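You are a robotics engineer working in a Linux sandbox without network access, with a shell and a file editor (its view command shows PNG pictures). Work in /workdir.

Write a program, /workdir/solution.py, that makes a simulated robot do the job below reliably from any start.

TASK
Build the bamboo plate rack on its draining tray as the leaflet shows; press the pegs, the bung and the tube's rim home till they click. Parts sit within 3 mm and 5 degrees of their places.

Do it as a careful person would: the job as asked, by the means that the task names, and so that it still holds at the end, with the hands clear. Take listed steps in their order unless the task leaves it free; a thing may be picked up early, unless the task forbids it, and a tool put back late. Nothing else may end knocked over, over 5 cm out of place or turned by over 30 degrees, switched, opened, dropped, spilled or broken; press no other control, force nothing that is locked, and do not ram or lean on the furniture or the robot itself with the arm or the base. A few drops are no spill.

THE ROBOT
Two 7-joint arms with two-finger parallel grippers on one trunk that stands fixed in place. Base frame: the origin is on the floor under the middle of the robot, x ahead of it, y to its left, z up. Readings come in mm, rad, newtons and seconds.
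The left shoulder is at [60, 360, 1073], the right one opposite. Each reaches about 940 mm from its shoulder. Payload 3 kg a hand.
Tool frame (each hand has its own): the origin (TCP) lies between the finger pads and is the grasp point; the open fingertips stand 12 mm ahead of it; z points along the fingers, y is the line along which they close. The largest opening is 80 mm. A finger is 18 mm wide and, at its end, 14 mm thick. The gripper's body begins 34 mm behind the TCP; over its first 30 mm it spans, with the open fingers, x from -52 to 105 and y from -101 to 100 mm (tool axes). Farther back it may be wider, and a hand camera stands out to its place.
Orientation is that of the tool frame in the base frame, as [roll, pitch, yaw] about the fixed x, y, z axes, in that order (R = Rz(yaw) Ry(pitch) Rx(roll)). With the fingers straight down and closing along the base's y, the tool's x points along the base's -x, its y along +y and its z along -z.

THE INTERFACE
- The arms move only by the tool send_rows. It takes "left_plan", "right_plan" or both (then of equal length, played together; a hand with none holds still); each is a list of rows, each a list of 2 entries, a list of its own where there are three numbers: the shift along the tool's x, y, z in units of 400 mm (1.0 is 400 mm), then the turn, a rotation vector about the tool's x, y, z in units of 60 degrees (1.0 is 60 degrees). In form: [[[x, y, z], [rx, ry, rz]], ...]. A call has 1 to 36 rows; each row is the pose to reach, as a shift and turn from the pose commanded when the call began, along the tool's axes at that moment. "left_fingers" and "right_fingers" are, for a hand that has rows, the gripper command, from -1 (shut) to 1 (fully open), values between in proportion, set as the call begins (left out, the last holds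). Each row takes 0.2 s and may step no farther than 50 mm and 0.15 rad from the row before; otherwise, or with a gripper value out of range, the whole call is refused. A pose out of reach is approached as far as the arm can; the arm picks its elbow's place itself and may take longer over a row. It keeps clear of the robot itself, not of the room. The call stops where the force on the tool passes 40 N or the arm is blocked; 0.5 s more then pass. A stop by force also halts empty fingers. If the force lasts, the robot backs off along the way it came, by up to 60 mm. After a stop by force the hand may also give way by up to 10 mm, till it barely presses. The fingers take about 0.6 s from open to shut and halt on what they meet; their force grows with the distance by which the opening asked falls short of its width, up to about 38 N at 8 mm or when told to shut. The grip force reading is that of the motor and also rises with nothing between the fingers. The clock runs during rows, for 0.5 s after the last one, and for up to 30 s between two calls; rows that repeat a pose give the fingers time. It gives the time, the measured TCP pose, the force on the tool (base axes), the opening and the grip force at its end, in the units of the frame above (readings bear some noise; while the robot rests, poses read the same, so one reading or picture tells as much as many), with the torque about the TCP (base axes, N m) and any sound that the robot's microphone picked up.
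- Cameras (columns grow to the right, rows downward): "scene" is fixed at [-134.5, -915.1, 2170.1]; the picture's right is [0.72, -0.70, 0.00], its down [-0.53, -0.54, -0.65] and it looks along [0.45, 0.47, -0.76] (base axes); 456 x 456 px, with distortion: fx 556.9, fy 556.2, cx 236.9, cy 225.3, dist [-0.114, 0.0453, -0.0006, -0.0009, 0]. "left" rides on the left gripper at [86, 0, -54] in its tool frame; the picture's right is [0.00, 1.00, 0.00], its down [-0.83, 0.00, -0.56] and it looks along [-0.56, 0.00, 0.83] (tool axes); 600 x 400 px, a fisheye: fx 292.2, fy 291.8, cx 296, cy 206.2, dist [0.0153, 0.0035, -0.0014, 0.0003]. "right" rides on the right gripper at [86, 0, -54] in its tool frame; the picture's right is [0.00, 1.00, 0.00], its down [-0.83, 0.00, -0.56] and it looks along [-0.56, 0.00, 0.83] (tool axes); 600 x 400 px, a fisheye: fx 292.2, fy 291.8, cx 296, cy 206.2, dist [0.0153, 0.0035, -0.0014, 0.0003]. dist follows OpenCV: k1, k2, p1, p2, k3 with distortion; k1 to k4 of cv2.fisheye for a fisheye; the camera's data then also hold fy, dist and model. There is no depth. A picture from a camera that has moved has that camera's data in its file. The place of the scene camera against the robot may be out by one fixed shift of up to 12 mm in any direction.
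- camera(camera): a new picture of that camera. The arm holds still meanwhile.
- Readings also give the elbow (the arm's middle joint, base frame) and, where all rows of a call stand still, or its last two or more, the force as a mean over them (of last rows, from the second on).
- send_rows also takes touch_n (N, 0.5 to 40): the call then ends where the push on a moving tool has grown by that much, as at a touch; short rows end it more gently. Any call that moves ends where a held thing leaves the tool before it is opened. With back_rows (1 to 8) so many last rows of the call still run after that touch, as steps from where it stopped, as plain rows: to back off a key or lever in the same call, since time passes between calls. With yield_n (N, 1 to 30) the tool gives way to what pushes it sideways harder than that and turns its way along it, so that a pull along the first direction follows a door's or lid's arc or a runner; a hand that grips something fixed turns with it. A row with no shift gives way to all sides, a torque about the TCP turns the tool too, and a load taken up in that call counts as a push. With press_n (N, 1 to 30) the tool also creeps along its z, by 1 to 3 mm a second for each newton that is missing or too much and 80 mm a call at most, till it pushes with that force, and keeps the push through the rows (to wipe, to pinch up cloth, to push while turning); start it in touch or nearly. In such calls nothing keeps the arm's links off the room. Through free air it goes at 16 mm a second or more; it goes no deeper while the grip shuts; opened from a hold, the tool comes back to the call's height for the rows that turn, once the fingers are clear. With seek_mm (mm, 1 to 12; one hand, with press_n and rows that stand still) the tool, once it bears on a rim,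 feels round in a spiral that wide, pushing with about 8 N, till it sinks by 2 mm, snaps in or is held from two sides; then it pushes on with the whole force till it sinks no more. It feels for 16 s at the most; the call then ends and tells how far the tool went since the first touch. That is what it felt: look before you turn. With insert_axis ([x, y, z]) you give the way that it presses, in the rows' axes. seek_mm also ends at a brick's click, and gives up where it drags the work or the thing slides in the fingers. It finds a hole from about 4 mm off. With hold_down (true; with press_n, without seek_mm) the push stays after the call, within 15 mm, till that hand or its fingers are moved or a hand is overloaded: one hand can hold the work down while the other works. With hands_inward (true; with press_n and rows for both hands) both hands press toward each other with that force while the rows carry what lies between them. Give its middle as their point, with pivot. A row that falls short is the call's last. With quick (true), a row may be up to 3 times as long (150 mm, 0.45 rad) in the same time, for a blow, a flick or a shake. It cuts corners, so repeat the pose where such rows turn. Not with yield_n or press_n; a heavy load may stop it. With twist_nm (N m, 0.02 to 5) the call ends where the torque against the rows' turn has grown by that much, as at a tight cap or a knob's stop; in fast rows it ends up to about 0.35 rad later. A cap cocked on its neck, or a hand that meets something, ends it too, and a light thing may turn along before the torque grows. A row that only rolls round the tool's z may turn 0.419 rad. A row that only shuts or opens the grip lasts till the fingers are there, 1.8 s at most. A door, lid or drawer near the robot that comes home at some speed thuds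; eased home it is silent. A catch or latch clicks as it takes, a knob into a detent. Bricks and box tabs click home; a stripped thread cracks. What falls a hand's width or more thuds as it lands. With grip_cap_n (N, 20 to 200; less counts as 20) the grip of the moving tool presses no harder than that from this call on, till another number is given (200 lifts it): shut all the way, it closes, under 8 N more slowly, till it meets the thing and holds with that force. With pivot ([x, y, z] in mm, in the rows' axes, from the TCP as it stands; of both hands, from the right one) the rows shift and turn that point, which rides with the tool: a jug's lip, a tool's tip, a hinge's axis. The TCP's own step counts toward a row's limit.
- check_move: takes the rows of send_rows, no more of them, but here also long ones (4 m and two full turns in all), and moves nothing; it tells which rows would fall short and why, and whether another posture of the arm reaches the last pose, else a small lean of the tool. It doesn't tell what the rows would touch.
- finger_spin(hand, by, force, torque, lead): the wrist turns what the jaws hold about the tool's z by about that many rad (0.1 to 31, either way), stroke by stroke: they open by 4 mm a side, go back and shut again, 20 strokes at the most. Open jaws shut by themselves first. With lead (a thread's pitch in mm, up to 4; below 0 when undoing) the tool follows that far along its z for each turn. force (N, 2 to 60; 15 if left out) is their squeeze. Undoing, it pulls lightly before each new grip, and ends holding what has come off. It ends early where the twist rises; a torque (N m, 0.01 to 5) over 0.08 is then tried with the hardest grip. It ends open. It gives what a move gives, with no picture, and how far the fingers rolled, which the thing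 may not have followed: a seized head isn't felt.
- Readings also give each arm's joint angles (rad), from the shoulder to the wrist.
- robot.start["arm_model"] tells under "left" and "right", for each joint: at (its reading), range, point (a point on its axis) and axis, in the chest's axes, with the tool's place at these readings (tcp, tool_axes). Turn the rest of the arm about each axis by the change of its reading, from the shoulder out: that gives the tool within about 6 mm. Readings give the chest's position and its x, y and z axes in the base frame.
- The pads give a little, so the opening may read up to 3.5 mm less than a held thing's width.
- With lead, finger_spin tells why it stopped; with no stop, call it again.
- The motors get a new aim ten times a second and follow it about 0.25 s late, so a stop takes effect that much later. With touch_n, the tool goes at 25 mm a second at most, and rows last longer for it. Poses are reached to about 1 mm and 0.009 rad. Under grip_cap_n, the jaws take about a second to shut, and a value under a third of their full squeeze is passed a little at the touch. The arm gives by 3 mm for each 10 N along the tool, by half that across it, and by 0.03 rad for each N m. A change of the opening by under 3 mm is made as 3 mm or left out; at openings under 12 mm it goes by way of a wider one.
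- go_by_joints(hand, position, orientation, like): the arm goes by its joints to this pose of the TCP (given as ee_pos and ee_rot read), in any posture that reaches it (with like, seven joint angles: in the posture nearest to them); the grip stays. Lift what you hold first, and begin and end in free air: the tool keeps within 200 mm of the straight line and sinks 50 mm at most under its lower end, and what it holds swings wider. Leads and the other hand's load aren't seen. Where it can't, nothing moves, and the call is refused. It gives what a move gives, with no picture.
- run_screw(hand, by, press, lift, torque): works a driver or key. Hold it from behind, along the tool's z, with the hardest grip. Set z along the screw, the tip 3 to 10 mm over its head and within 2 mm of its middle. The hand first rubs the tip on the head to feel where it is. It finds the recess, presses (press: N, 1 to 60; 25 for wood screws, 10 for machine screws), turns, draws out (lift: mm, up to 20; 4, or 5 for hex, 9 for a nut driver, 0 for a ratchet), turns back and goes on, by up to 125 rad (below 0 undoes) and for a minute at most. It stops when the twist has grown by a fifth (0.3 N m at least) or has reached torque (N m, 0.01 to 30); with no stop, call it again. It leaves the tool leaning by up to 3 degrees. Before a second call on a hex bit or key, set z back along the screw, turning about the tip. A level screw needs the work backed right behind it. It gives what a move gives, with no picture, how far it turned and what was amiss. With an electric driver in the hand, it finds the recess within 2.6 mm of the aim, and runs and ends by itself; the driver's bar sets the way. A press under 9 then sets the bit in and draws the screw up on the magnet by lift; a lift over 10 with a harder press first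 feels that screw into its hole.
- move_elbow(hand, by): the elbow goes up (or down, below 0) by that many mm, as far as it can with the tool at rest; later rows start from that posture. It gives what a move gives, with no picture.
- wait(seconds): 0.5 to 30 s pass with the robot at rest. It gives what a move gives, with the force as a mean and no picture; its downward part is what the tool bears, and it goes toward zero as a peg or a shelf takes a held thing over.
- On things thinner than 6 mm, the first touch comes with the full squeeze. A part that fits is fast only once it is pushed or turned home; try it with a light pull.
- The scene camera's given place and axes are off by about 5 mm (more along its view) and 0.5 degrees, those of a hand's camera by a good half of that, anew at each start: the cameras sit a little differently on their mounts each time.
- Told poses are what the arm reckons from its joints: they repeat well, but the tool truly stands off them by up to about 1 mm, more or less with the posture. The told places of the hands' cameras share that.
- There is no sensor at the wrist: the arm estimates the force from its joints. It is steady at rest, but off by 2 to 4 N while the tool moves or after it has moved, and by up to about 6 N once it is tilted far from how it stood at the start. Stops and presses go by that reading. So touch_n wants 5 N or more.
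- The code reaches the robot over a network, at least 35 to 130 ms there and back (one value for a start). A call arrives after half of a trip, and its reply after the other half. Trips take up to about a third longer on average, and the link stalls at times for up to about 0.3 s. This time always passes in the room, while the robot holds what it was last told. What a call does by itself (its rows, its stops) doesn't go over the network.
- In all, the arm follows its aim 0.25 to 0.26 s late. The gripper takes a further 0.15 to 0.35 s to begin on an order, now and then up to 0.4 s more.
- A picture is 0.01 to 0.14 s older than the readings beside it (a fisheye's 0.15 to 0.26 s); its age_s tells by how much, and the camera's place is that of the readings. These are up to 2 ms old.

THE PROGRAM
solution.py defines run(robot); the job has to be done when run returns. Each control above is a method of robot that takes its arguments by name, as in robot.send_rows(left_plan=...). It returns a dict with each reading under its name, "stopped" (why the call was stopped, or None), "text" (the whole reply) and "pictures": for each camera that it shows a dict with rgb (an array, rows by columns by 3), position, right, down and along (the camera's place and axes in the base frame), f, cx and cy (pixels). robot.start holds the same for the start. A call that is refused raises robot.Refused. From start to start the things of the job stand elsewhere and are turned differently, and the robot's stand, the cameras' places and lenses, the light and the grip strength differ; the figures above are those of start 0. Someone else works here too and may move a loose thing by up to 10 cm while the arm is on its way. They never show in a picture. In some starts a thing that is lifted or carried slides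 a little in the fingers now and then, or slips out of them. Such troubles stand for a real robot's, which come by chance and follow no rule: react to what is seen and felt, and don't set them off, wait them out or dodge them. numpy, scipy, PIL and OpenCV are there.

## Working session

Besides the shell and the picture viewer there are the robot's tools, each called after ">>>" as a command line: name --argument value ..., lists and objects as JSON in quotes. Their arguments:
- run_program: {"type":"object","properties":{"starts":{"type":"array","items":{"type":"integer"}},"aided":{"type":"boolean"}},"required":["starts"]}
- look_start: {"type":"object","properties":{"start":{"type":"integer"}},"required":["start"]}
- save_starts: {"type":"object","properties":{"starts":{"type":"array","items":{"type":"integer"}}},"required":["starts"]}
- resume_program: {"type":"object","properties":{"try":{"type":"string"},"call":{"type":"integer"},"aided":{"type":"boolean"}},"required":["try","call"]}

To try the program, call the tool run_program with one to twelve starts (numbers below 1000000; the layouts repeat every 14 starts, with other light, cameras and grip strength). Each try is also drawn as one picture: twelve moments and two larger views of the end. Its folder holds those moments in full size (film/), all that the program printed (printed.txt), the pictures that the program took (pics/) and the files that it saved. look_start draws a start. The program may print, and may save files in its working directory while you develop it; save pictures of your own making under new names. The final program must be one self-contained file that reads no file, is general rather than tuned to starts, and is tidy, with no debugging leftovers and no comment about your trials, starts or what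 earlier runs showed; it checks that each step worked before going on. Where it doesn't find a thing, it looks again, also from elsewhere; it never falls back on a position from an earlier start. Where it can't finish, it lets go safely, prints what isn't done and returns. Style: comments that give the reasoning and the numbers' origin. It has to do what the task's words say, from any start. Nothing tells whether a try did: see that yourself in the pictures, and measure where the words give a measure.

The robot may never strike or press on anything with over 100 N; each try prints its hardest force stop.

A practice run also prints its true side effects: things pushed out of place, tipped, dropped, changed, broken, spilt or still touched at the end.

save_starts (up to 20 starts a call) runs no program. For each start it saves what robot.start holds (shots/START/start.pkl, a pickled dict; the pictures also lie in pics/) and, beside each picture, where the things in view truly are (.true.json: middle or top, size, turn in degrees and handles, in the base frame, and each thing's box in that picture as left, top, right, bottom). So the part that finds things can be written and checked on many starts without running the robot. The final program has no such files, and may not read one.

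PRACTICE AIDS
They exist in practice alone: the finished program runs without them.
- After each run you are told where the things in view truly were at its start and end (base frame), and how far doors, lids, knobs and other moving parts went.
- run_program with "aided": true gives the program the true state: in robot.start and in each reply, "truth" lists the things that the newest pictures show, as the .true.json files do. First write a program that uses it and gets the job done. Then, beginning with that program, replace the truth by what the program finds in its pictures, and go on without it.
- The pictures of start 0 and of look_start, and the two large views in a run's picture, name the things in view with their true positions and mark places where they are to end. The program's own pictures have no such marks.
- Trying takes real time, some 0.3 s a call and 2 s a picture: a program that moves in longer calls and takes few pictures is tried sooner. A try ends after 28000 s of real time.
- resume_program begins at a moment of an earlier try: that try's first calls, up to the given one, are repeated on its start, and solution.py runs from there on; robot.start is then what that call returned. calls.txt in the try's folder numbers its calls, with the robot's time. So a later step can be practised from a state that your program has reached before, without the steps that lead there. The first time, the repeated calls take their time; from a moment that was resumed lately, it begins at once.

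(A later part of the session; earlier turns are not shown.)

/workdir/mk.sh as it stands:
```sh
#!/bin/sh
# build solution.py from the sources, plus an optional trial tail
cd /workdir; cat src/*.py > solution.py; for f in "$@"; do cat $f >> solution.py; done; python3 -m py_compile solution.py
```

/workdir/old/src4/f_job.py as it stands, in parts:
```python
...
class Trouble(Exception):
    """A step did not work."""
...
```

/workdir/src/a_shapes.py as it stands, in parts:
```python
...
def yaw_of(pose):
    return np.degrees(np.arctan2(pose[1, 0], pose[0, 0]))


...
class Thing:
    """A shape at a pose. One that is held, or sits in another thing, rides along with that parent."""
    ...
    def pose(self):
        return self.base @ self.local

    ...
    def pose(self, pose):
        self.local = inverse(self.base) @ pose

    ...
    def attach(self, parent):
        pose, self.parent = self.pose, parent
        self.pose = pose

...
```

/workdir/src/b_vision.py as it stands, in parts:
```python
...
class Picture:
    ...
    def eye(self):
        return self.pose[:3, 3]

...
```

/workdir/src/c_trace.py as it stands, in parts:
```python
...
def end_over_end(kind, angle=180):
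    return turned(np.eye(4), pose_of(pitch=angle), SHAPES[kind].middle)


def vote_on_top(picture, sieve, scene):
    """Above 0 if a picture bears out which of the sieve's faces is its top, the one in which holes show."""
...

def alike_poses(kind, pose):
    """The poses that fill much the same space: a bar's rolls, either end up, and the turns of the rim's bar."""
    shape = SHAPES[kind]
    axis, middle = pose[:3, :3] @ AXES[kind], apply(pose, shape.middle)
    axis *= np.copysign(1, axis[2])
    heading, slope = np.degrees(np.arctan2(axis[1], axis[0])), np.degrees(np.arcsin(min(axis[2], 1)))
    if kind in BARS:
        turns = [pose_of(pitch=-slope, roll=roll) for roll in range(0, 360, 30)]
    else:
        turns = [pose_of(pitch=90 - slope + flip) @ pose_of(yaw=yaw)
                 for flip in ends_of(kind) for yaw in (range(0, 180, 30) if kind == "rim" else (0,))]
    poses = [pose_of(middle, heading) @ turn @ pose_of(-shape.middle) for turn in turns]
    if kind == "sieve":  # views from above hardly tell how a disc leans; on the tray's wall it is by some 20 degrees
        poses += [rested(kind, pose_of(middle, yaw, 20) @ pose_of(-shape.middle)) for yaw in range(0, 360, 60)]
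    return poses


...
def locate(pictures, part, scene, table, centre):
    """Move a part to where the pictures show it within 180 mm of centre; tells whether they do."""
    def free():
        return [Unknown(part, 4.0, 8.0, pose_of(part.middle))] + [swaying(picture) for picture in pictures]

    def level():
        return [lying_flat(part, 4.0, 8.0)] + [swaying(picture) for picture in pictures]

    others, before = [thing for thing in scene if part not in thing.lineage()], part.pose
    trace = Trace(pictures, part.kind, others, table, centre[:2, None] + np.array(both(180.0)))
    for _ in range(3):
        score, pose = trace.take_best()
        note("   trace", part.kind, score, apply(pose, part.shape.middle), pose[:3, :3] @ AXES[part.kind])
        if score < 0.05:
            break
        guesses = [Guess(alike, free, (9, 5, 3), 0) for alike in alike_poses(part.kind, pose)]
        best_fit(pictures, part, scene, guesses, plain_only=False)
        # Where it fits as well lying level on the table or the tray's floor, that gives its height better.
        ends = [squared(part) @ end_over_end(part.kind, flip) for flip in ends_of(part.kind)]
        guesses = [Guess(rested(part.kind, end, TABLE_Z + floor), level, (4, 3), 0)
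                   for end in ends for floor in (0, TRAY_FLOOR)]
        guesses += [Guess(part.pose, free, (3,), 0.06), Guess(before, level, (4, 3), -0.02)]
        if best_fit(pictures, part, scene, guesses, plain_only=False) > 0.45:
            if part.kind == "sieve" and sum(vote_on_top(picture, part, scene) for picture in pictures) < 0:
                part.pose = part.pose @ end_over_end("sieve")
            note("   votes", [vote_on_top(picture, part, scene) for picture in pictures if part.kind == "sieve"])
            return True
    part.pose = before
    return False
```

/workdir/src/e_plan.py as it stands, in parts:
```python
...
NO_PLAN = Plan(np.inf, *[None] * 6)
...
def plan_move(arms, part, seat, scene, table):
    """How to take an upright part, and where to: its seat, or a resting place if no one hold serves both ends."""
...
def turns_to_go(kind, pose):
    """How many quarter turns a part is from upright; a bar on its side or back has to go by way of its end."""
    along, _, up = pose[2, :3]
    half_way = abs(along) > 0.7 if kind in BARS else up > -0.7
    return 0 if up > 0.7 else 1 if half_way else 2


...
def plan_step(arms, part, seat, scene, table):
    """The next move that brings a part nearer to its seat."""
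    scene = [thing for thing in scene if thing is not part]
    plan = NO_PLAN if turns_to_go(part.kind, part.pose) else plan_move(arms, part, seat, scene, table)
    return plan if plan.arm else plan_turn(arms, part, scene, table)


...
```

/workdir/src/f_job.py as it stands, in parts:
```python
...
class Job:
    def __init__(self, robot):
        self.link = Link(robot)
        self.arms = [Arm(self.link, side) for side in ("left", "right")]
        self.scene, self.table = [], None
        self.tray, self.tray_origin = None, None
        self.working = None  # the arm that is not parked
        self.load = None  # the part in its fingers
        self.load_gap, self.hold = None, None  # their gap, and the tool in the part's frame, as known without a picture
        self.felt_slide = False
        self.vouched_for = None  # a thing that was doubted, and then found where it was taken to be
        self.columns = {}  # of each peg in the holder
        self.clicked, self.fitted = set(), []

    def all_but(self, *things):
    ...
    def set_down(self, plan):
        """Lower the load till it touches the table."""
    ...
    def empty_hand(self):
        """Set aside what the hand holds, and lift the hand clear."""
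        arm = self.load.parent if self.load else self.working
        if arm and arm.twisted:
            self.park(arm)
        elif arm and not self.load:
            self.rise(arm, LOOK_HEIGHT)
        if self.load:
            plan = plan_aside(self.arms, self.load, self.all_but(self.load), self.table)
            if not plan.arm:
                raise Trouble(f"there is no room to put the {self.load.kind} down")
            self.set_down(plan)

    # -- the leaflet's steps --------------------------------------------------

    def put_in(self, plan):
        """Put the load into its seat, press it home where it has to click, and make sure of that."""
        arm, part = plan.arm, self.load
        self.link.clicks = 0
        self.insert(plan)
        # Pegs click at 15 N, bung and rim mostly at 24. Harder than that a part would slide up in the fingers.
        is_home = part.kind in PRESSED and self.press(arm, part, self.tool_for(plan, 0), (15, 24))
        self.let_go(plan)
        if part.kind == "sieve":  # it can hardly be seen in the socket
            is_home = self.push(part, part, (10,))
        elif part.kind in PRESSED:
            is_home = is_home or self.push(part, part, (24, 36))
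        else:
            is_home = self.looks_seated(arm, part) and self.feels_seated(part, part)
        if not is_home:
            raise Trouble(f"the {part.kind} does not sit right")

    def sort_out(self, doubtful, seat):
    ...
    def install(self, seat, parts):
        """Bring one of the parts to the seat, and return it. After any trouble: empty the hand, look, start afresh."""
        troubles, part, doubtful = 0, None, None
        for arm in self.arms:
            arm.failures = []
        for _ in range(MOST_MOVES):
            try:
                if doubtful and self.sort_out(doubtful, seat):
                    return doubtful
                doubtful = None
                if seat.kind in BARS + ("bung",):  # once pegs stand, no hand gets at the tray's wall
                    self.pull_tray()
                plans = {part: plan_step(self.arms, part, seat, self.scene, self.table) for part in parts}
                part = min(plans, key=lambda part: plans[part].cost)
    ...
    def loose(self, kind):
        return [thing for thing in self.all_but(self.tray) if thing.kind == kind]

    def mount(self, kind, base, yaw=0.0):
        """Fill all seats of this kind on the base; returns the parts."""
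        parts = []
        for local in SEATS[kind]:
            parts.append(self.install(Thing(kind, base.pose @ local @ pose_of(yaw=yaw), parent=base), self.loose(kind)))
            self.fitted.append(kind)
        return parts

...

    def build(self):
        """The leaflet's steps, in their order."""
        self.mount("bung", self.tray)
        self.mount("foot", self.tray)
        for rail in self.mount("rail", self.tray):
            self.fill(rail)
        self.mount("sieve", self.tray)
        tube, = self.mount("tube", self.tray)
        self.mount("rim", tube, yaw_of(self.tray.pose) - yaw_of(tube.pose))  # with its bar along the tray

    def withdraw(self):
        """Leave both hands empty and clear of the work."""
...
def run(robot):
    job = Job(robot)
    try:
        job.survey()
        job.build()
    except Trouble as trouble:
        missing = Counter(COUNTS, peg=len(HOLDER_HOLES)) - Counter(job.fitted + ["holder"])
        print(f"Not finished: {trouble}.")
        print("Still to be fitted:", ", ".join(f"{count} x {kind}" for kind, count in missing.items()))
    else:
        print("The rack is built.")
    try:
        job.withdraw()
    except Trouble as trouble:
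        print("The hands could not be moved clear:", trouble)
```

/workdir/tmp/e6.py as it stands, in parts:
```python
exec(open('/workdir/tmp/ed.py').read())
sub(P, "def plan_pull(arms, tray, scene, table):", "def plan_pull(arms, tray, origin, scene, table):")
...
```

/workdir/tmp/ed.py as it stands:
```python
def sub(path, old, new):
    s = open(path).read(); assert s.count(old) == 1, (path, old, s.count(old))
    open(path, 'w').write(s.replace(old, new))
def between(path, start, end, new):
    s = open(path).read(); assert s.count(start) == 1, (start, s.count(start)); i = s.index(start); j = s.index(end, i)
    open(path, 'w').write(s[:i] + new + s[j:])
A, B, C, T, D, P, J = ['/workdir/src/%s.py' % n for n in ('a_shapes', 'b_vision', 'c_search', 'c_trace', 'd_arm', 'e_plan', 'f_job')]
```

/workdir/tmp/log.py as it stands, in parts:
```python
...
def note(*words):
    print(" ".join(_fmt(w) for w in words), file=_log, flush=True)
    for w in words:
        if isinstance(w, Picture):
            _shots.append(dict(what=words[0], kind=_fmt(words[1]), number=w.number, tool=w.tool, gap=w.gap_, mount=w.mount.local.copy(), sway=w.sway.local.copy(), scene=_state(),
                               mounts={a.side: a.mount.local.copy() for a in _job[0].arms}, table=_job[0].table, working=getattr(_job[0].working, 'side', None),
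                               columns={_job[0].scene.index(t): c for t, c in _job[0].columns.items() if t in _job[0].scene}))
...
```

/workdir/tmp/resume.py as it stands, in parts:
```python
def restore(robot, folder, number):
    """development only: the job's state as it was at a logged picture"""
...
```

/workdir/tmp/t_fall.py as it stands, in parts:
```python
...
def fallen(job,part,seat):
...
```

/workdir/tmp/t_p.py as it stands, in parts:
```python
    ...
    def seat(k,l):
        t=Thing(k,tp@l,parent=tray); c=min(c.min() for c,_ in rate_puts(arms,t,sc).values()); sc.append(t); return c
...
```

View /workdir/tmp/a.png

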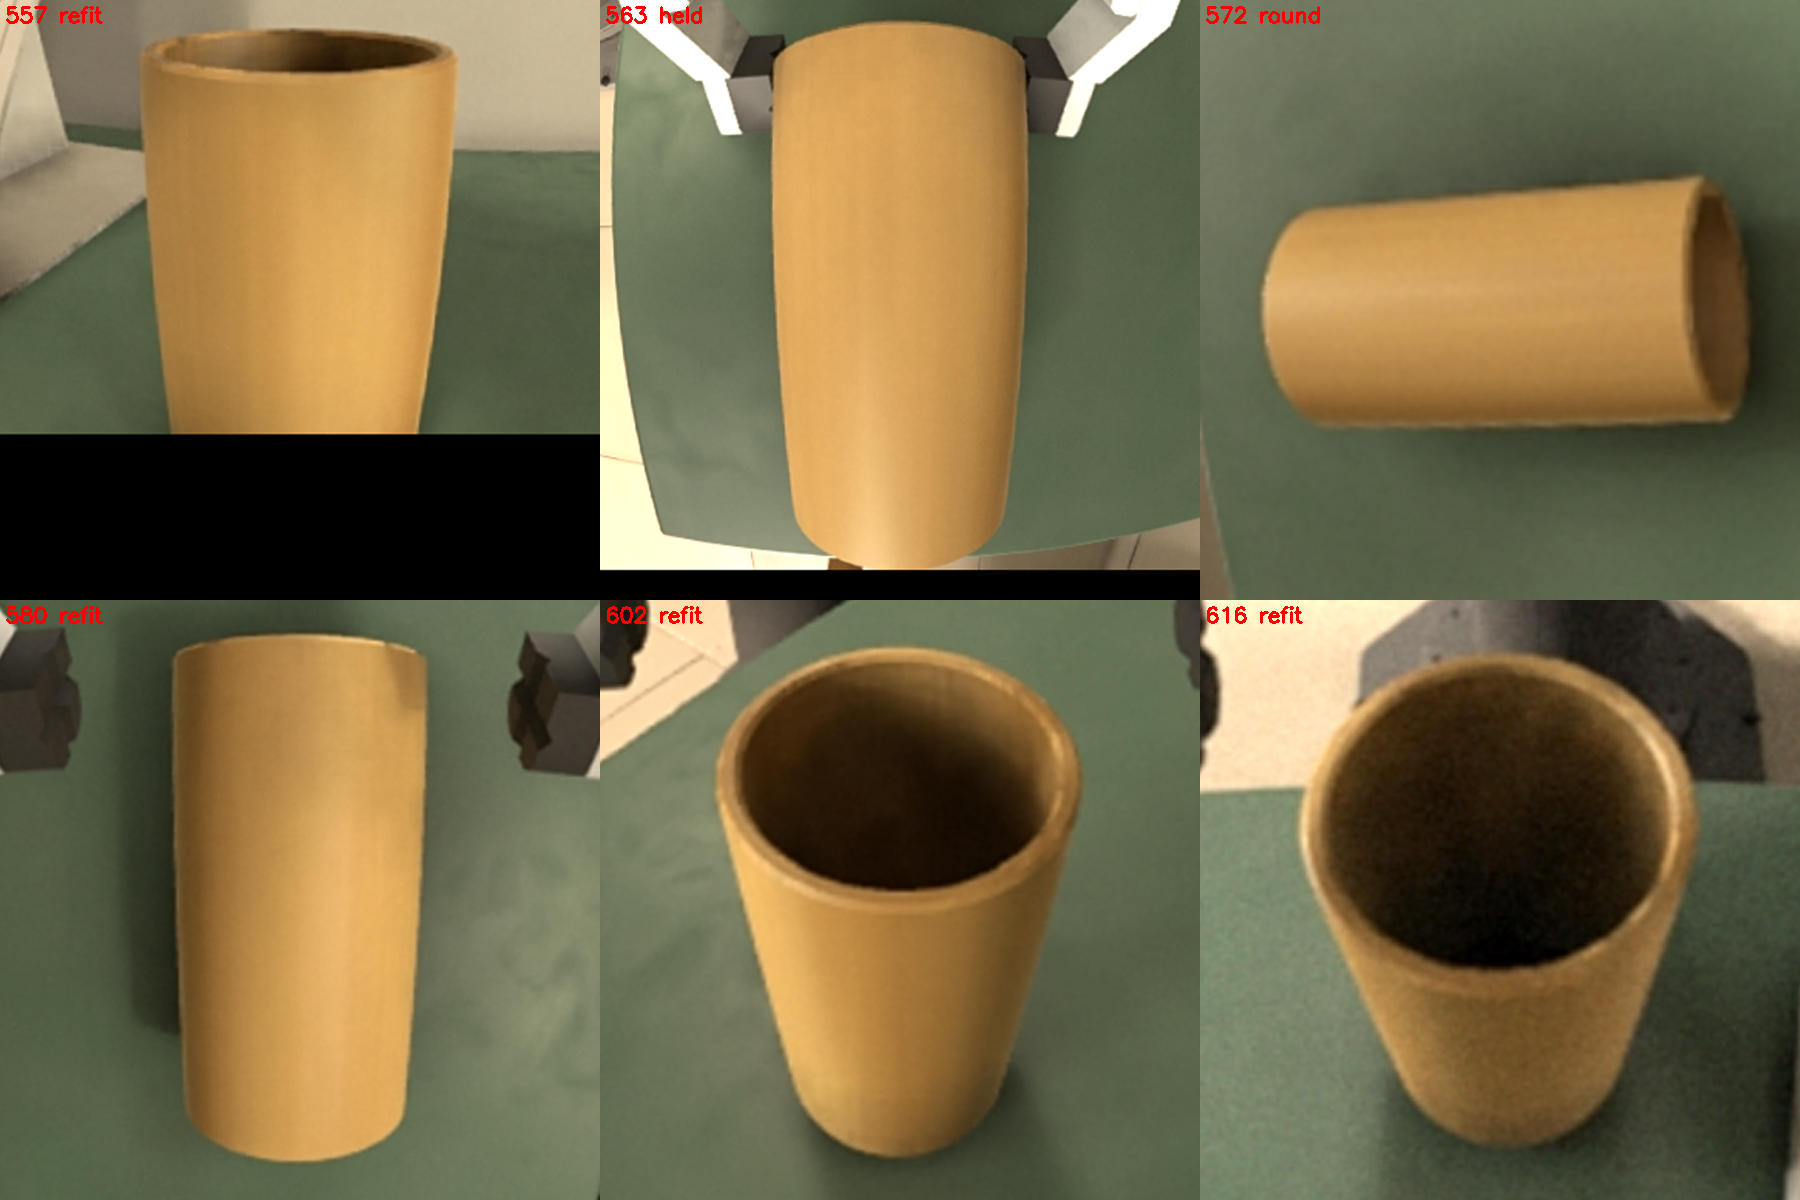

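```bash
cd /workdir && cat > tmp/e1.py <<'EOF'
exec(open('/workdir/tmp/ed.py').read())
sub(T,'''def alike_poses(kind, pose):''','''def seems_upended(pictures, part, scene, before):
    """Whether a part whose edges are alike at both ends has been fitted the wrong way round."""
    if part.kind == "tube":  # nothing shows it; but a tube that tips over or rolls leaves its lower end nearest
        return part.pose[:3, 2] @ (part.middle - before[:3, 3]) < 0
    return part.kind == "sieve" and sum(vote_on_top(picture, part, scene) for picture in pictures) < 0


def alike_poses(kind, pose):''')
sub(T,'''            if part.kind == "sieve" and sum(vote_on_top(picture, part, scene) for picture in pictures) < 0:
                part.pose = part.pose @ end_over_end("sieve")
''','''            if seems_upended(pictures, part, scene, before):
                part.pose = part.pose @ end_over_end(part.kind)
''')
sub(P,'''    plan = NO_PLAN if turns_to_go(part.kind, part.pose) else plan_move(arms, part, seat, scene, table)
''','''    is_ready = seat.parent and not turns_to_go(part.kind, part.pose)
    plan = plan_move(arms, part, seat, scene, table) if is_ready else NO_PLAN
''')
sub(J,'''        self.clicked, self.fitted = set(), []
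''','''        self.clicked, self.righted, self.fitted = set(), set(), []
''')
sub(J,'''        if not is_home:
            raise Trouble(f"the {part.kind} does not sit right")
''','''        may_stay_silent = part.kind == "rim" and part.parent in self.righted
        if not is_home and not may_stay_silent:
            raise Trouble(f"the {part.kind} does not sit right")
''')
sub(J,'''        """Bring one of the parts to the seat, and return it. After any trouble: empty the hand, look, start afresh."""
''','''        """Bring one of the parts to the seat, and return it. After any trouble: empty the hand, look, start afresh.

        A seat that rides on nothing stands for any free place on the table.
        """
''')
sub(J,'''                self.set_down(plan)
                doubtful = None if was_upright else part  # one that was turned may have rolled or tipped
''','''                self.set_down(plan)
                if not seat.parent:
                    return part
                if not was_upright:
                    self.righted.add(part)
                    doubtful = part  # it may have rolled or tipped
''')
sub(J,'''    def build(self):''','''    def set_up_tube(self):
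        """The tube, then its rim. The tube's ends look alike, but the rim clicks on one of them only.

        So if the tube had to be righted and the rim stays silent, both come off again and the tube is turned round.
        """
        for _ in range(3):
            tube, = self.mount("tube", self.tray)
            rim, = self.mount("rim", tube, yaw_of(self.tray.pose) - yaw_of(tube.pose))  # with its bar along the tray
            if rim in self.clicked:
                return
            del self.fitted[-2:]
            self.install(Thing("rim", np.eye(4)), [rim])
            tube.attach(None)
            tube.pose = tube.pose @ end_over_end("tube")
        raise Trouble("the rim clicks on neither end of the tube")

    def build(self):''')
sub(J,'''        tube, = self.mount("tube", self.tray)
        self.mount("rim", tube, yaw_of(self.tray.pose) - yaw_of(tube.pose))  # with its bar along the tray

''','''        self.set_up_tube()

''')
EOF
python3 tmp/e1.py && sed -n '/def install/,/def loose/p' src/f_job.py; grep -h "^pressed rim" runs/03[6-9]*/log.txt runs/040*/log.txt | awk '{print $3,$5}' | sort | uniq -c;  grep -h "^pressed bung" runs/03[6-9]*/log.txt runs/040*/log.txt | awk '{print $3,$5}' | sort | uniq -c
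```

```text
    def install(self, seat, parts):
        """Bring one of the parts to the seat, and return it. After any trouble: empty the hand, look, start afresh.

        A seat that rides on nothing stands for any free place on the table.
        """
        troubles, part, doubtful = 0, None, None
        for arm in self.arms:
            arm.failures = []
        for _ in range(MOST_MOVES):
            try:
                if doubtful and self.sort_out(doubtful, seat):
                    return doubtful
                doubtful = None
                if seat.kind in BARS + ("bung",):  # once pegs stand, no hand gets at the tray's wall
                    self.pull_tray()
                plans = {part: plan_step(self.arms, part, seat, self.scene, self.table) for part in parts}
                part = min(plans, key=lambda part: plans[part].cost)
                plan, parts = plans[part], [part]
                if not plan.arm:
                    doubtful = part
                    self.drag(part)
                    continue
                note("plan", part.kind, plan.arm.side, plan.cost, plan.arm.angles(part.pose @ plan.pick @ plan.hold),
                     plan.arm.angles(plan.goal.pose @ plan.put @ plan.hold), plan.hold[:3, 3], plan.goal.middle, plan.goal.pose[2, :3], plan.goal.parent is not None)
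                was_upright = not turns_to_go(part.kind, part.pose)
                self.take(part, plan)
                if plan.goal.parent:
                    with plan.arm.trying(self.tool_for(plan, 0)):
                        self.put_in(plan)
                    return part
                self.set_down(plan)
                if not seat.parent:
                    return part
                if not was_upright:
                    self.righted.add(part)
                    doubtful = part  # it may have rolled or tipped
            except Trouble as trouble:
                note("TROUBLE", trouble)
                troubles += 1
                if troubles > MOST_TROUBLES:
                    raise
                doubtful = trouble.thing or doubtful or part or self.tray
        raise Trouble(f"the {seat.kind} can't be brought to its place")

    def loose(self, kind):
     24 15 0
     24 24 1
     26 15 0
      3 24 0
     26 24 1
```

```bash
cd /workdir && cat > tmp/e1.py <<'EOF'
exec(open('/workdir/tmp/ed.py').read())
sub(J,'''                was_upright = not turns_to_go(part.kind, part.pose)
''','''                if turns_to_go(part.kind, part.pose):
                    self.fallen.add(part)
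                    doubtful = part  # once turned and set down, it may roll or tip
''')
sub(J,'''                if not was_upright:
                    self.righted.add(part)
                    doubtful = part  # it may have rolled or tipped
''','')
s=open(J).read().replace('self.righted','self.fallen').replace('if the tube had to be righted and','if the tube has fallen over and'); open(J,'w').write(s)
EOF
python3 tmp/e1.py && cat > tmp/x_c.py <<'EOF'

def _run(robot):
    job=restore(robot,"043_start54",600)
    tube,=job.loose("tube")
    job.fallen.add(tube)
    job.set_up_tube()
    job.withdraw()
    print("done",job.fitted)
EOF
./mk.sh tmp/log.py tmp/resume.py tmp/x_c.py
```

```text
(no output)
```

>>> resume_program --try "043_start54" --call 600

```text
start 54: the program ran to its end; ended at 1855 s after 168 calls; force stops 1, the hardest at 47 N; side effects: none; picture: runs/044_start54/film.png
truly, at the start (base frame, mm): draining tray middle [764.0, 93.0, 751.0], turned -8.0 degrees; rack foot middle [636.0, 330.0, 752.0], turned -16.0 degrees; rack rail middle [816.0, 408.0, 751.0], turned -177.0 degrees; rack foot middle [876.0, 313.0, 752.0], turned 165.0 degrees; rack rail middle [797.0, 484.0, 751.0], turned 15.0 degrees; drain sieve middle [921.0, -418.0, 744.0], turned -144.0 degrees; chopstick tube middle [957.0, -329.0, 792.0], turned 111.0 degrees; rack peg middle [670.0, -199.0, 784.0], turned -92.0 degrees; rack peg middle [714.0, -201.0, 784.0], turned -92.0 degrees; rack peg middle [758.0, -203.0, 784.0], turned -92.0 degrees; rack peg middle [802.0, -204.0, 784.0], turned -92.0 degrees; rack peg middle [845.0, -206.0, 784.0], turned -92.0 degrees; rack peg middle [668.0, -243.0, 784.0], turned -92.0 degrees; rack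 peg middle [712.0, -245.0, 784.0], turned -92.0 degrees; rack peg middle [756.0, -247.0, 784.0], turned -92.0 degrees; rack peg middle [800.0, -248.0, 784.0], turned -92.0 degrees
truly, at the end (base frame, mm): draining tray middle [735.0, 99.0, 751.0], turned -9.0 degrees; rack foot middle [602.0, 119.0, 756.0], turned -99.0 degrees; rack rail middle [703.0, 143.0, 765.0], turned 172.0 degrees; rack foot middle [792.0, 91.0, 756.0], turned 81.0 degrees; rack rail middle [691.0, 67.0, 765.0], turned 172.0 degrees; drain sieve middle [862.0, 114.0, 748.0], turned -12.0 degrees; chopstick tube middle [862.0, 114.0, 805.0], turned 15.0 degrees; rack peg middle [774.0, 132.0, 804.0], turned -68.0 degrees; rack peg middle [738.0, 138.0, 804.0], turned -23.0 degrees; rack peg middle [763.0, 56.0, 804.0], turned -83.0 degrees; rack peg middle [727.0, 62.0, 804.0], turned -68.0 degrees; rack peg middle [692.0, 67.0, 804.0], turned -99.0 degrees; rack peg middle [656.0, 72.0, 804.0], turned -99.0 degrees; tube rim middle [862.0, 114.0, 856.0], turned -9.0 degrees; drain bung middle [848.0, 29.0, 755.0], turned 157.0 degrees; peg holder middle [757.0, -221.0, 747.0], turned -92.0 degrees
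done ['tube', 'rim']
```

```bash
cd /workdir && ./lg 044 150 | grep -E "^(plan|found|pressed|TROUBLE|down|SLIP|placed)|passed its"
```

```text
plan tube right 2.07 [131.99 -0. -0. ] [135. -0. 0.] [0. 0. 92.] [579.99 -39.99 792.5 ] [0. 0. 1.] False
down tube -1.21 ([-0.55 -1.06 -1.21] [-0.28 -0.08 -0.03])
plan tube left 0.07 [-180. 20. 0.] [-173.51 20. 0.01] [0. 0. 94.35] [860.19 112.97 805. ] [-0. 0. 1.] True
placed tube 1.46 ([-0.16 -0.4 -1.26] [-0.18 -0.18 -0. ]) 0.65 pic630
plan rim right 2.60 [72.51 0. 0. ] [15. 0. 0.] [0. 0. 14.] [580.01 -40. 746. ] [0. 0. 1.] False
down rim 0.32 ([0.71 0.67 0.32] [0.23 0.06 -0.33])
plan rim left 0.59 [-165. 20. 0.] [-173.56 20. 0.01] [0. 0. 16.35] [860.61 113.18 854.5 ] [0. -0. 1.] True
pressed rim 15 0.38 0
pressed rim 24 -0.52 0
pressed rim 24 1.95 0
pressed rim 36 2.05 0
plan rim left 5.53 [-18.66 -20.01 -0.01] [-30. -14. 0.] [0.01 -0. 12. ] [860. 320. 746.] [0. -0. 1.] False
down rim 0.67 ([0.22 0.2 3.79] [1.12 5.64 -0.09])
plan tube left 8.99 [-56.98 -40.01 -0.01] [-90. 50. 0.] [-2.83 -0.94 8.75] [660. 400. 766.97] [-0.95 -0.31 -0. ] False
SLIPPED tube [667.55 388.58 770.57]
TROUBLE the tube slipped out of the fingers
found tube ((tube True)) [685.46 356. 766.96] [-1. 0.04 0. ] pic698
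plan tube left 4.95 [103.24 50. -0. ] [-60. -40. 0.] [-2.98 0.13 96.25] [860. 480. 792.5] [0. -0. 1.] False
down tube -0.14 ([0.55 0.34 -0.14] [0.17 -0.05 -0.09])
found tube ((tube True)) [860.61 480.62 792.5 ] [0. 0. 1.] pic721
plan tube left 0.08 [-147.3 20. 0. ] [-173.69 20. 0.01] [0. 0. 94.35] [860.45 111.84 805. ] [0. 0. 1.] True
placed tube 1.45 ([0.32 0.41 -0.89] [0.31 0.33 -0. ]) 0.51 pic737
plan rim left 0.65 [-169.89 27. 0. ] [-158.55 27. 0.01] [0. 0. 16.78] [860.88 112.37 854.5 ] [0. -0. 1.] True
TROUBLE the rim is not where it was
found rim ((rim True)) [865.54 325.75 746. ] [-0. -0. 1.] pic748
plan rim left 1.45 [-154.35 34. -0. ] [-143.55 34. 0.01] [0. 0. 16.98] [860.88 112.37 854.5 ] [0. -0. 1.] True
pressed rim 15 1.52 0
pressed rim 24 -0.18 1
```

```bash
cd /workdir && cat > tmp/e1.py <<'EOF'
exec(open('/workdir/tmp/ed.py').read())
sub(J,'''        job.build()
    except Trouble as trouble:
''','''        job.build()
    except Exception as trouble:  # whatever has gone wrong, the hands still have to be emptied
        note(__import__("traceback").format_exc())
''')
EOF
python3 tmp/e1.py && ./mk.sh tmp/log.py
```

```text
(no output)
```

>>> run_program --starts '[62,63,64,65,66,67,69,70]'

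```text
start 62: the program ran to its end; ended at 1300 s after 574 calls; force stops 0; side effects: none; picture: runs/045_start62/film.png
truly, at the start (base frame, mm): draining tray middle [717.0, 95.0, 751.0], turned 15.0 degrees; rack foot middle [692.0, 317.0, 752.0], turned -13.0 degrees; rack rail middle [704.0, 440.0, 751.0], turned -4.0 degrees; rack foot middle [891.0, 282.0, 752.0], turned 21.0 degrees; rack rail middle [790.0, 563.0, 751.0], turned 30.0 degrees; drain sieve middle [742.0, -355.0, 744.0], turned 59.0 degrees; chopstick tube middle [579.0, -156.0, 792.0], turned 121.0 degrees; rack peg middle [681.0, -88.0, 784.0], turned -92.0 degrees; rack peg middle [725.0, -89.0, 784.0], turned -92.0 degrees; rack peg middle [769.0, -90.0, 784.0], turned -92.0 degrees; rack peg middle [813.0, -92.0, 784.0], turned -92.0 degrees; rack peg middle [857.0, -93.0, 784.0], turned -92.0 degrees; rack peg middle [680.0, -132.0, 784.0], turned -92.0 degrees; rack peg middle [724.0, -133.0, 784.0], turned -92.0 degrees; rack peg middle [768.0, -134.0, 784.0], turned -92.0 degrees; rack peg middle [812.0, -136.0, 784.0], turned -92.0 degrees
truly, at the end (base frame, mm): draining tray middle [716.0, 94.0, 751.0], turned 14.0 degrees; rack foot middle [586.0, 61.0, 756.0], turned -76.0 degrees; rack rail middle [688.0, 48.0, 765.0], turned 14.0 degrees; rack foot middle [772.0, 108.0, 756.0], turned 104.0 degrees; rack rail middle [669.0, 121.0, 765.0], turned 14.0 degrees; drain sieve middle [827.0, 157.0, 748.0], turned -110.0 degrees; chopstick tube middle [827.0, 157.0, 805.0], turned 113.0 degrees; rack peg middle [600.0, 103.0, 804.0], turned -91.0 degrees; rack peg middle [653.0, 39.0, 804.0], turned -90.0 degrees; rack peg middle [688.0,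 48.0, 804.0], turned -91.0 degrees; rack peg middle [758.0, 66.0, 804.0], turned -90.0 degrees; rack peg middle [618.0, 30.0, 804.0], turned -91.0 degrees; rack peg middle [635.0, 113.0, 804.0], turned -91.0 degrees; rack peg middle [669.0, 121.0, 804.0], turned -91.0 degrees; rack peg middle [723.0, 57.0, 804.0], turned -91.0 degrees; rack peg middle [739.0, 139.0, 804.0], turned -76.0 degrees
The rack is built.

start 63: the program ran to its end; ended at 981 s after 425 calls; force stops 0; side effects: none; picture: runs/045_start63/film.png
truly, at the start (base frame, mm): draining tray middle [788.0, -101.0, 751.0], turned -80.0 degrees; rack foot middle [735.0, 116.0, 752.0], turned 1.0 degrees; rack rail middle [760.0, 245.0, 751.0], turned 0.0 degrees; rack foot middle [669.0, 165.0, 752.0], turned -177.0 degrees; rack rail middle [781.0, 371.0, 751.0], turned 30.0 degrees; drain sieve middle [631.0, -367.0, 744.0], turned 140.0 degrees; chopstick tube middle [576.0, -459.0, 792.0], turned -38.0 degrees; rack peg middle [735.0, -370.0, 784.0], turned -81.0 degrees; rack peg middle [778.0, -363.0, 784.0], turned -81.0 degrees; rack peg middle [822.0, -356.0, 784.0], turned -81.0 degrees; rack peg middle [865.0, -349.0, 784.0], turned -81.0 degrees; rack peg middle [908.0, -342.0, 784.0], turned -81.0 degrees; rack peg middle [742.0, -413.0, 784.0], turned -81.0 degrees; rack peg middle [785.0, -406.0, 784.0], turned -81.0 degrees; rack peg middle [829.0, -399.0, 784.0], turned -81.0 degrees; rack peg middle [872.0, -392.0, 784.0], turned -81.0 degrees
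truly, at the end (base frame, mm): draining tray middle [792.0, -104.0, 751.0], turned -80.0 degrees; rack foot middle [768.0, 28.0, 756.0], turned 10.0 degrees; rack rail middle [747.0, -74.0, 765.0], turned -80.0 degrees; rack foot middle [802.0, -161.0, 756.0], turned -170.0 degrees; rack rail middle [822.0, -60.0, 765.0], turned 100.0 degrees; drain sieve middle [848.0, -218.0, 748.0], turned 151.0 degrees; chopstick tube middle [848.0, -218.0, 805.0], turned -42.0 degrees; rack peg middle [835.0, -131.0, 804.0], turned -49.0 degrees; rack peg middle [828.0, -95.0, 804.0], turned -80.0 degrees; rack peg middle [822.0, -60.0, 804.0], turned 11.0 degrees; rack peg middle [816.0, -24.0, 804.0], turned -35.0 degrees; rack peg middle [809.0, 11.0, 804.0], turned -65.0 degrees; rack peg middle [735.0, -3.0, 804.0], turned -80.0 degrees; rack peg middle [741.0, -39.0, 804.0], turned -95.0 degrees; rack peg middle [747.0, -74.0, 804.0], turned -95.0 degrees; rack peg middle [754.0, -110.0, 804.0], turned 70.0 degrees
The rack is built.

start 64: the program ran to its end; ended at 1054 s after 467 calls; force stops 0; side effects: none; picture: runs/045_start64/film.png
truly, at the start (base frame, mm): draining tray middle [758.0, 36.0, 751.0], turned -91.0 degrees; rack foot middle [849.0, 274.0, 752.0], turned -6.0 degrees; rack rail middle [786.0, 376.0, 751.0], turned 1.0 degrees; rack foot middle [650.0, 332.0, 752.0], turned -4.0 degrees; rack rail middle [703.0, 469.0, 751.0], turned 17.0 degrees; drain sieve middle [699.0, -350.0, 744.0], turned -119.0 degrees; chopstick tube middle [819.0, -418.0, 792.0], turned 54.0 degrees; rack peg middle [672.0, -173.0, 784.0], turned -90.0 degrees; rack peg middle [716.0, -173.0, 784.0], turned -90.0 degrees; rack peg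 middle [760.0, -173.0, 784.0], turned -90.0 degrees; rack peg middle [804.0, -173.0, 784.0], turned -90.0 degrees; rack peg middle [848.0, -173.0, 784.0], turned -90.0 degrees; rack peg middle [672.0, -217.0, 784.0], turned -90.0 degrees; rack peg middle [716.0, -217.0, 784.0], turned -90.0 degrees; rack peg middle [760.0, -217.0, 784.0], turned -90.0 degrees; rack peg middle [804.0, -217.0, 784.0], turned -90.0 degrees
truly, at the end (base frame, mm): draining tray middle [760.0, 33.0, 751.0], turned -91.0 degrees; rack foot middle [759.0, -26.0, 756.0], turned -1.0 degrees; rack rail middle [798.0, 70.0, 765.0], turned -91.0 degrees; rack foot middle [762.0, 166.0, 756.0], turned -1.0 degrees; rack rail middle [722.0, 71.0, 765.0], turned -91.0 degrees; chopstick tube middle [791.0, -90.0, 805.0], turned 55.0 degrees; rack peg middle [799.0, 142.0, 804.0], turned -76.0 degrees; rack peg middle [799.0, 106.0, 804.0], turned -1.0 degrees; rack peg middle [798.0, 70.0, 804.0], turned -1.0 degrees; rack peg middle [798.0, 34.0, 804.0], turned -46.0 degrees; rack peg middle [797.0, -2.0, 804.0], turned -46.0 degrees; rack peg middle [723.0, 143.0, 804.0], turned -76.0 degrees; rack peg middle [723.0, 107.0, 804.0], turned -1.0 degrees; rack peg middle [722.0, 71.0, 804.0], turned -76.0 degrees; rack peg middle [722.0, 35.0, 804.0], turned -76.0 degrees; rack peg middle [721.0, -1.0, 804.0], turned -106.0 degrees
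The rack is built.

start 65: the program ran to its end; ended at 948 s after 392 calls; force stops 0; side effects: none; picture: runs/045_start65/film.png
truly, at the start (base frame, mm): draining tray middle [744.0, -44.0, 751.0], turned 99.0 degrees; rack foot middle [699.0, 420.0, 752.0], turned 114.0 degrees; rack rail middle [678.0, 245.0, 751.0], turned 0.0 degrees; rack foot middle [829.0, 173.0, 752.0], turned 2.0 degrees; rack rail middle [762.0, 289.0, 751.0], turned 3.0 degrees; drain sieve middle [570.0, -227.0, 744.0], turned -149.0 degrees; chopstick tube middle [929.0, -390.0, 792.0], turned -138.0 degrees; rack peg middle [631.0, -323.0, 784.0], turned -97.0 degrees; rack peg middle [675.0, -328.0, 784.0], turned -97.0 degrees; rack peg middle [718.0, -334.0, 784.0], turned -97.0 degrees; rack peg middle [762.0, -340.0, 784.0], turned -97.0 degrees; rack peg middle [806.0, -345.0, 784.0], turned -97.0 degrees; rack peg middle [625.0, -366.0, 784.0], turned -97.0 degrees; rack peg middle [669.0, -372.0, 784.0], turned -97.0 degrees; rack peg middle [713.0, -378.0, 784.0], turned -97.0 degrees; rack peg middle [756.0, -383.0, 784.0], turned -97.0 degrees
truly, at the end (base frame, mm): draining tray middle [745.0, -45.0, 751.0], turned 99.0 degrees; rack foot middle [736.0, 12.0, 756.0], turned -171.0 degrees; rack rail middle [713.0, -89.0, 765.0], turned -81.0 degrees; rack foot middle [765.0, -178.0, 756.0], turned 9.0 degrees; rack rail middle [788.0, -77.0, 765.0], turned -81.0 degrees; drain sieve middle [693.0, 70.0, 748.0], turned -156.0 degrees; chopstick tube middle [693.0, 69.0, 805.0], turned -137.0 degrees; rack peg middle [777.0, -5.0, 804.0], turned -96.0 degrees; rack peg middle [783.0, -41.0, 804.0], turned -96.0 degrees; rack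 peg middle [788.0, -77.0, 804.0], turned -96.0 degrees; rack peg middle [794.0, -112.0, 804.0], turned -96.0 degrees; rack peg middle [799.0, -148.0, 804.0], turned -96.0 degrees; rack peg middle [702.0, -18.0, 804.0], turned -96.0 degrees; rack peg middle [707.0, -53.0, 804.0], turned -96.0 degrees; rack peg middle [713.0, -89.0, 804.0], turned -96.0 degrees; rack peg middle [719.0, -124.0, 804.0], turned -96.0 degrees
The rack is built.

start 66: the program ran to its end; ended at 998 s after 457 calls; force stops 0; side effects: none; picture: runs/045_start66/film.png
truly, at the start (base frame, mm): draining tray middle [788.0, 2.0, 751.0], turned -78.0 degrees; rack foot middle [774.0, 240.0, 752.0], turned 3.0 degrees; rack rail middle [690.0, 491.0, 751.0], turned -17.0 degrees; rack foot middle [615.0, 227.0, 752.0], turned -80.0 degrees; rack rail middle [820.0, 343.0, 751.0], turned 170.0 degrees; drain sieve middle [603.0, -461.0, 744.0], turned 57.0 degrees; chopstick tube middle [844.0, -416.0, 792.0], turned -60.0 degrees; rack peg middle [636.0, -227.0, 784.0], turned -92.0 degrees; rack peg middle [680.0, -228.0, 784.0], turned -92.0 degrees; rack peg middle [724.0, -230.0, 784.0], turned -92.0 degrees; rack peg middle [768.0, -231.0, 784.0], turned -92.0 degrees; rack peg middle [812.0, -232.0, 784.0], turned -92.0 degrees; rack peg middle [635.0, -271.0, 784.0], turned -92.0 degrees; rack peg middle [679.0, -272.0, 784.0], turned -92.0 degrees; rack peg middle [723.0, -274.0, 784.0], turned -92.0 degrees; rack peg middle [767.0, -275.0, 784.0], turned -92.0 degrees
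truly, at the end (base frame, mm): draining tray middle [756.0, 2.0, 751.0], turned -78.0 degrees; rack foot middle [728.0, 134.0, 756.0], turned 12.0 degrees; rack rail middle [785.0, 48.0, 765.0], turned -78.0 degrees; rack foot middle [768.0, -53.0, 756.0], turned -168.0 degrees; rack rail middle [711.0, 32.0, 765.0], turned 102.0 degrees; chopstick tube middle [814.0, -110.0, 805.0], turned -62.0 degrees; rack peg middle [770.0, 119.0, 804.0], turned -63.0 degrees; rack peg middle [777.0, 83.0, 804.0], turned 12.0 degrees; rack peg middle [785.0, 48.0, 804.0], turned -3.0 degrees; rack peg middle [792.0, 13.0, 804.0], turned -3.0 degrees; rack peg middle [800.0, -22.0, 804.0], turned -78.0 degrees; rack peg middle [726.0, -38.0, 804.0], turned -63.0 degrees; rack peg middle [719.0, -3.0, 804.0], turned -93.0 degrees; rack peg middle [711.0, 33.0, 804.0], turned -93.0 degrees; rack peg middle [703.0, 68.0, 804.0], turned -93.0 degrees; rack peg middle [696.0, 103.0, 804.0], turned -93.0 degrees
The rack is built.

start 67: the program ran to its end; ended at 1181 s after 513 calls; force stops 0; side effects: none; picture: runs/045_start67/film.png
truly, at the start (base frame, mm): draining tray middle [766.0, -76.0, 751.0], turned 174.0 degrees; rack foot middle [650.0, 157.0, 752.0], turned 53.0 degrees; rack rail middle [841.0, 336.0, 751.0], turned -177.0 degrees; rack foot middle [809.0, 220.0, 752.0], turned -33.0 degrees; rack rail middle [674.0, 420.0, 751.0], turned 15.0 degrees; drain sieve middle [684.0, -437.0, 744.0], turned 36.0 degrees; chopstick tube middle [771.0, -439.0, 792.0], turned -71.0 degrees; rack peg middle [610.0, -285.0, 784.0], turned -74.0 degrees; rack peg middle [652.0, -273.0, 784.0], turned -74.0 degrees; rack peg middle [694.0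, -261.0, 784.0], turned -74.0 degrees; rack peg middle [737.0, -249.0, 784.0], turned -74.0 degrees; rack peg middle [779.0, -237.0, 784.0], turned -74.0 degrees; rack peg middle [622.0, -328.0, 784.0], turned -74.0 degrees; rack peg middle [664.0, -316.0, 784.0], turned -74.0 degrees; rack peg middle [706.0, -303.0, 784.0], turned -74.0 degrees; rack peg middle [749.0, -291.0, 784.0], turned -74.0 degrees
truly, at the end (base frame, mm): draining tray middle [718.0, -22.0, 751.0], turned 175.0 degrees; rack foot middle [852.0, -34.0, 756.0], turned 85.0 degrees; rack rail middle [760.0, 13.0, 765.0], turned 175.0 degrees; rack foot middle [661.0, -16.0, 756.0], turned -95.0 degrees; rack rail middle [638.0, 175.0, 751.0], turned 37.0 degrees; drain sieve middle [684.0, -437.0, 744.0], turned 36.0 degrees; chopstick tube middle [771.0, -439.0, 792.0], turned -71.0 degrees; rack peg middle [581.0, 131.0, 790.0], turned -23.0 degrees; rack peg middle [653.0, -273.0, 784.0], turned -75.0 degrees; rack peg middle [695.0, -261.0, 784.0], turned -75.0 degrees; rack peg middle [666.0, 196.0, 790.0], turned 44.0 degrees; rack peg middle [696.0, 218.0, 790.0], turned 67.0 degrees; rack peg middle [622.0, -327.0, 784.0], turned -75.0 degrees; rack peg middle [665.0, -315.0, 784.0], turned -75.0 degrees; rack peg middle [707.0, -303.0, 784.0], turned -75.0 degrees; rack peg middle [749.0, -292.0, 784.0], turned -75.0 degrees
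Not finished: the peg is nowhere to be seen.
Still to be fitted: 1 x tube, 1 x rim, 1 x sieve, 8 x peg

start 69: the program ran to its end; ended at 987 s after 419 calls; force stops 0; side effects: none; picture: runs/045_start69/film.png
truly, at the start (base frame, mm): draining tray middle [747.0, -4.0, 751.0], turned -88.0 degrees; rack foot middle [750.0, 208.0, 752.0], turned 10.0 degrees; rack rail middle [821.0, 347.0, 751.0], turned -5.0 degrees; rack foot middle [875.0, 280.0, 752.0], turned 7.0 degrees; rack rail middle [674.0, 502.0, 751.0], turned 146.0 degrees; drain sieve middle [586.0, -444.0, 744.0], turned -50.0 degrees; chopstick tube middle [769.0, -429.0, 792.0], turned -165.0 degrees; rack peg middle [685.0, -287.0, 784.0], turned -76.0 degrees; rack peg middle [728.0, -276.0, 784.0], turned -76.0 degrees; rack peg middle [771.0, -266.0, 784.0], turned -76.0 degrees; rack peg middle [813.0, -255.0, 784.0], turned -76.0 degrees; rack peg middle [856.0, -245.0, 784.0], turned -76.0 degrees; rack peg middle [696.0, -330.0, 784.0], turned -76.0 degrees; rack peg middle [738.0, -319.0, 784.0], turned -76.0 degrees; rack peg middle [781.0, -309.0, 784.0], turned -76.0 degrees; rack peg middle [824.0, -298.0, 784.0], turned -76.0 degrees
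truly, at the end (base frame, mm): draining tray middle [745.0, -5.0, 751.0], turned -88.0 degrees; rack foot middle [739.0, 128.0, 756.0], turned 3.0 degrees; rack rail middle [706.0, 31.0, 765.0], turned -87.0 degrees; rack foot middle [748.0, -63.0, 756.0], turned 3.0 degrees; rack rail middle [782.0, 34.0, 765.0], turned 93.0 degrees; drain sieve middle [785.0, -126.0, 748.0], turned -46.0 degrees; chopstick tube middle [785.0, -125.0, 805.0], turned -163.0 degrees; rack peg middle [785.0, -38.0, 804.0], turned 2.0 degrees; rack peg middle [783.0, -2.0, 804.0], turned -28.0 degrees; rack peg middle [782.0, 34.0, 804.0], turned -42.0 degrees; rack peg middle [780.0, 70.0, 804.0], turned -43.0 degrees; rack peg middle [778.0, 106.0, 804.0], turned -42.0 degrees; rack peg middle [702.0, 103.0, 804.0], turned -72.0 degrees; rack peg middle [704.0, 67.0, 804.0], turned -73.0 degrees; rack peg middle [706.0, 31.0, 804.0], turned -73.0 degrees; rack peg middle [707.0, -6.0, 804.0], turned -57.0 degrees
The rack is built.

start 70: the program ran to its end; ended at 860 s after 363 calls; force stops 0; side effects: none; picture: runs/045_start70/film.png
truly, at the start (base frame, mm): draining tray middle [781.0, -101.0, 751.0], turned -109.0 degrees; rack foot middle [652.0, 159.0, 752.0], turned -179.0 degrees; rack rail middle [743.0, 415.0, 751.0], turned 12.0 degrees; rack foot middle [771.0, 211.0, 752.0], turned 169.0 degrees; rack rail middle [684.0, 320.0, 751.0], turned -165.0 degrees; drain sieve middle [923.0, -425.0, 744.0], turned 175.0 degrees; chopstick tube middle [851.0, -526.0, 792.0], turned 49.0 degrees; rack peg middle [651.0, -349.0, 784.0], turned -82.0 degrees; rack peg middle [694.0, -343.0, 784.0], turned -82.0 degrees; rack peg middle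 [738.0, -336.0, 784.0], turned -82.0 degrees; rack peg middle [781.0, -330.0, 784.0], turned -82.0 degrees; rack peg middle [825.0, -323.0, 784.0], turned -82.0 degrees; rack peg middle [657.0, -393.0, 784.0], turned -82.0 degrees; rack peg middle [701.0, -386.0, 784.0], turned -82.0 degrees; rack peg middle [744.0, -380.0, 784.0], turned -82.0 degrees; rack peg middle [788.0, -373.0, 784.0], turned -82.0 degrees
truly, at the end (base frame, mm): draining tray middle [787.0, -93.0, 751.0], turned -108.0 degrees; rack foot middle [830.0, 34.0, 756.0], turned 162.0 degrees; rack rail middle [764.0, -45.0, 765.0], turned -108.0 degrees; rack foot middle [770.0, -148.0, 756.0], turned 162.0 degrees; rack rail middle [836.0, -69.0, 765.0], turned -108.0 degrees; drain sieve middle [923.0, -425.0, 744.0], turned 175.0 degrees; chopstick tube middle [851.0, -526.0, 792.0], turned 49.0 degrees; rack peg middle [859.0, 0.0, 804.0], turned -3.0 degrees; rack peg middle [848.0, -34.0, 804.0], turned -48.0 degrees; rack peg middle [802.0, -37.0, 753.0], turned -18.0 degrees; rack peg middle [780.0, -330.0, 784.0], turned -81.0 degrees; rack peg middle [823.0, -323.0, 784.0], turned -81.0 degrees; rack peg middle [656.0, -394.0, 784.0], turned -81.0 degrees; rack peg middle [700.0, -387.0, 784.0], turned -81.0 degrees; rack peg middle [743.0, -380.0, 784.0], turned -81.0 degrees; rack peg middle [786.0, -374.0, 784.0], turned -81.0 degrees
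Not finished: no hand can take the peg.
Still to be fitted: 1 x tube, 1 x rim, 1 x sieve, 8 x peg
```

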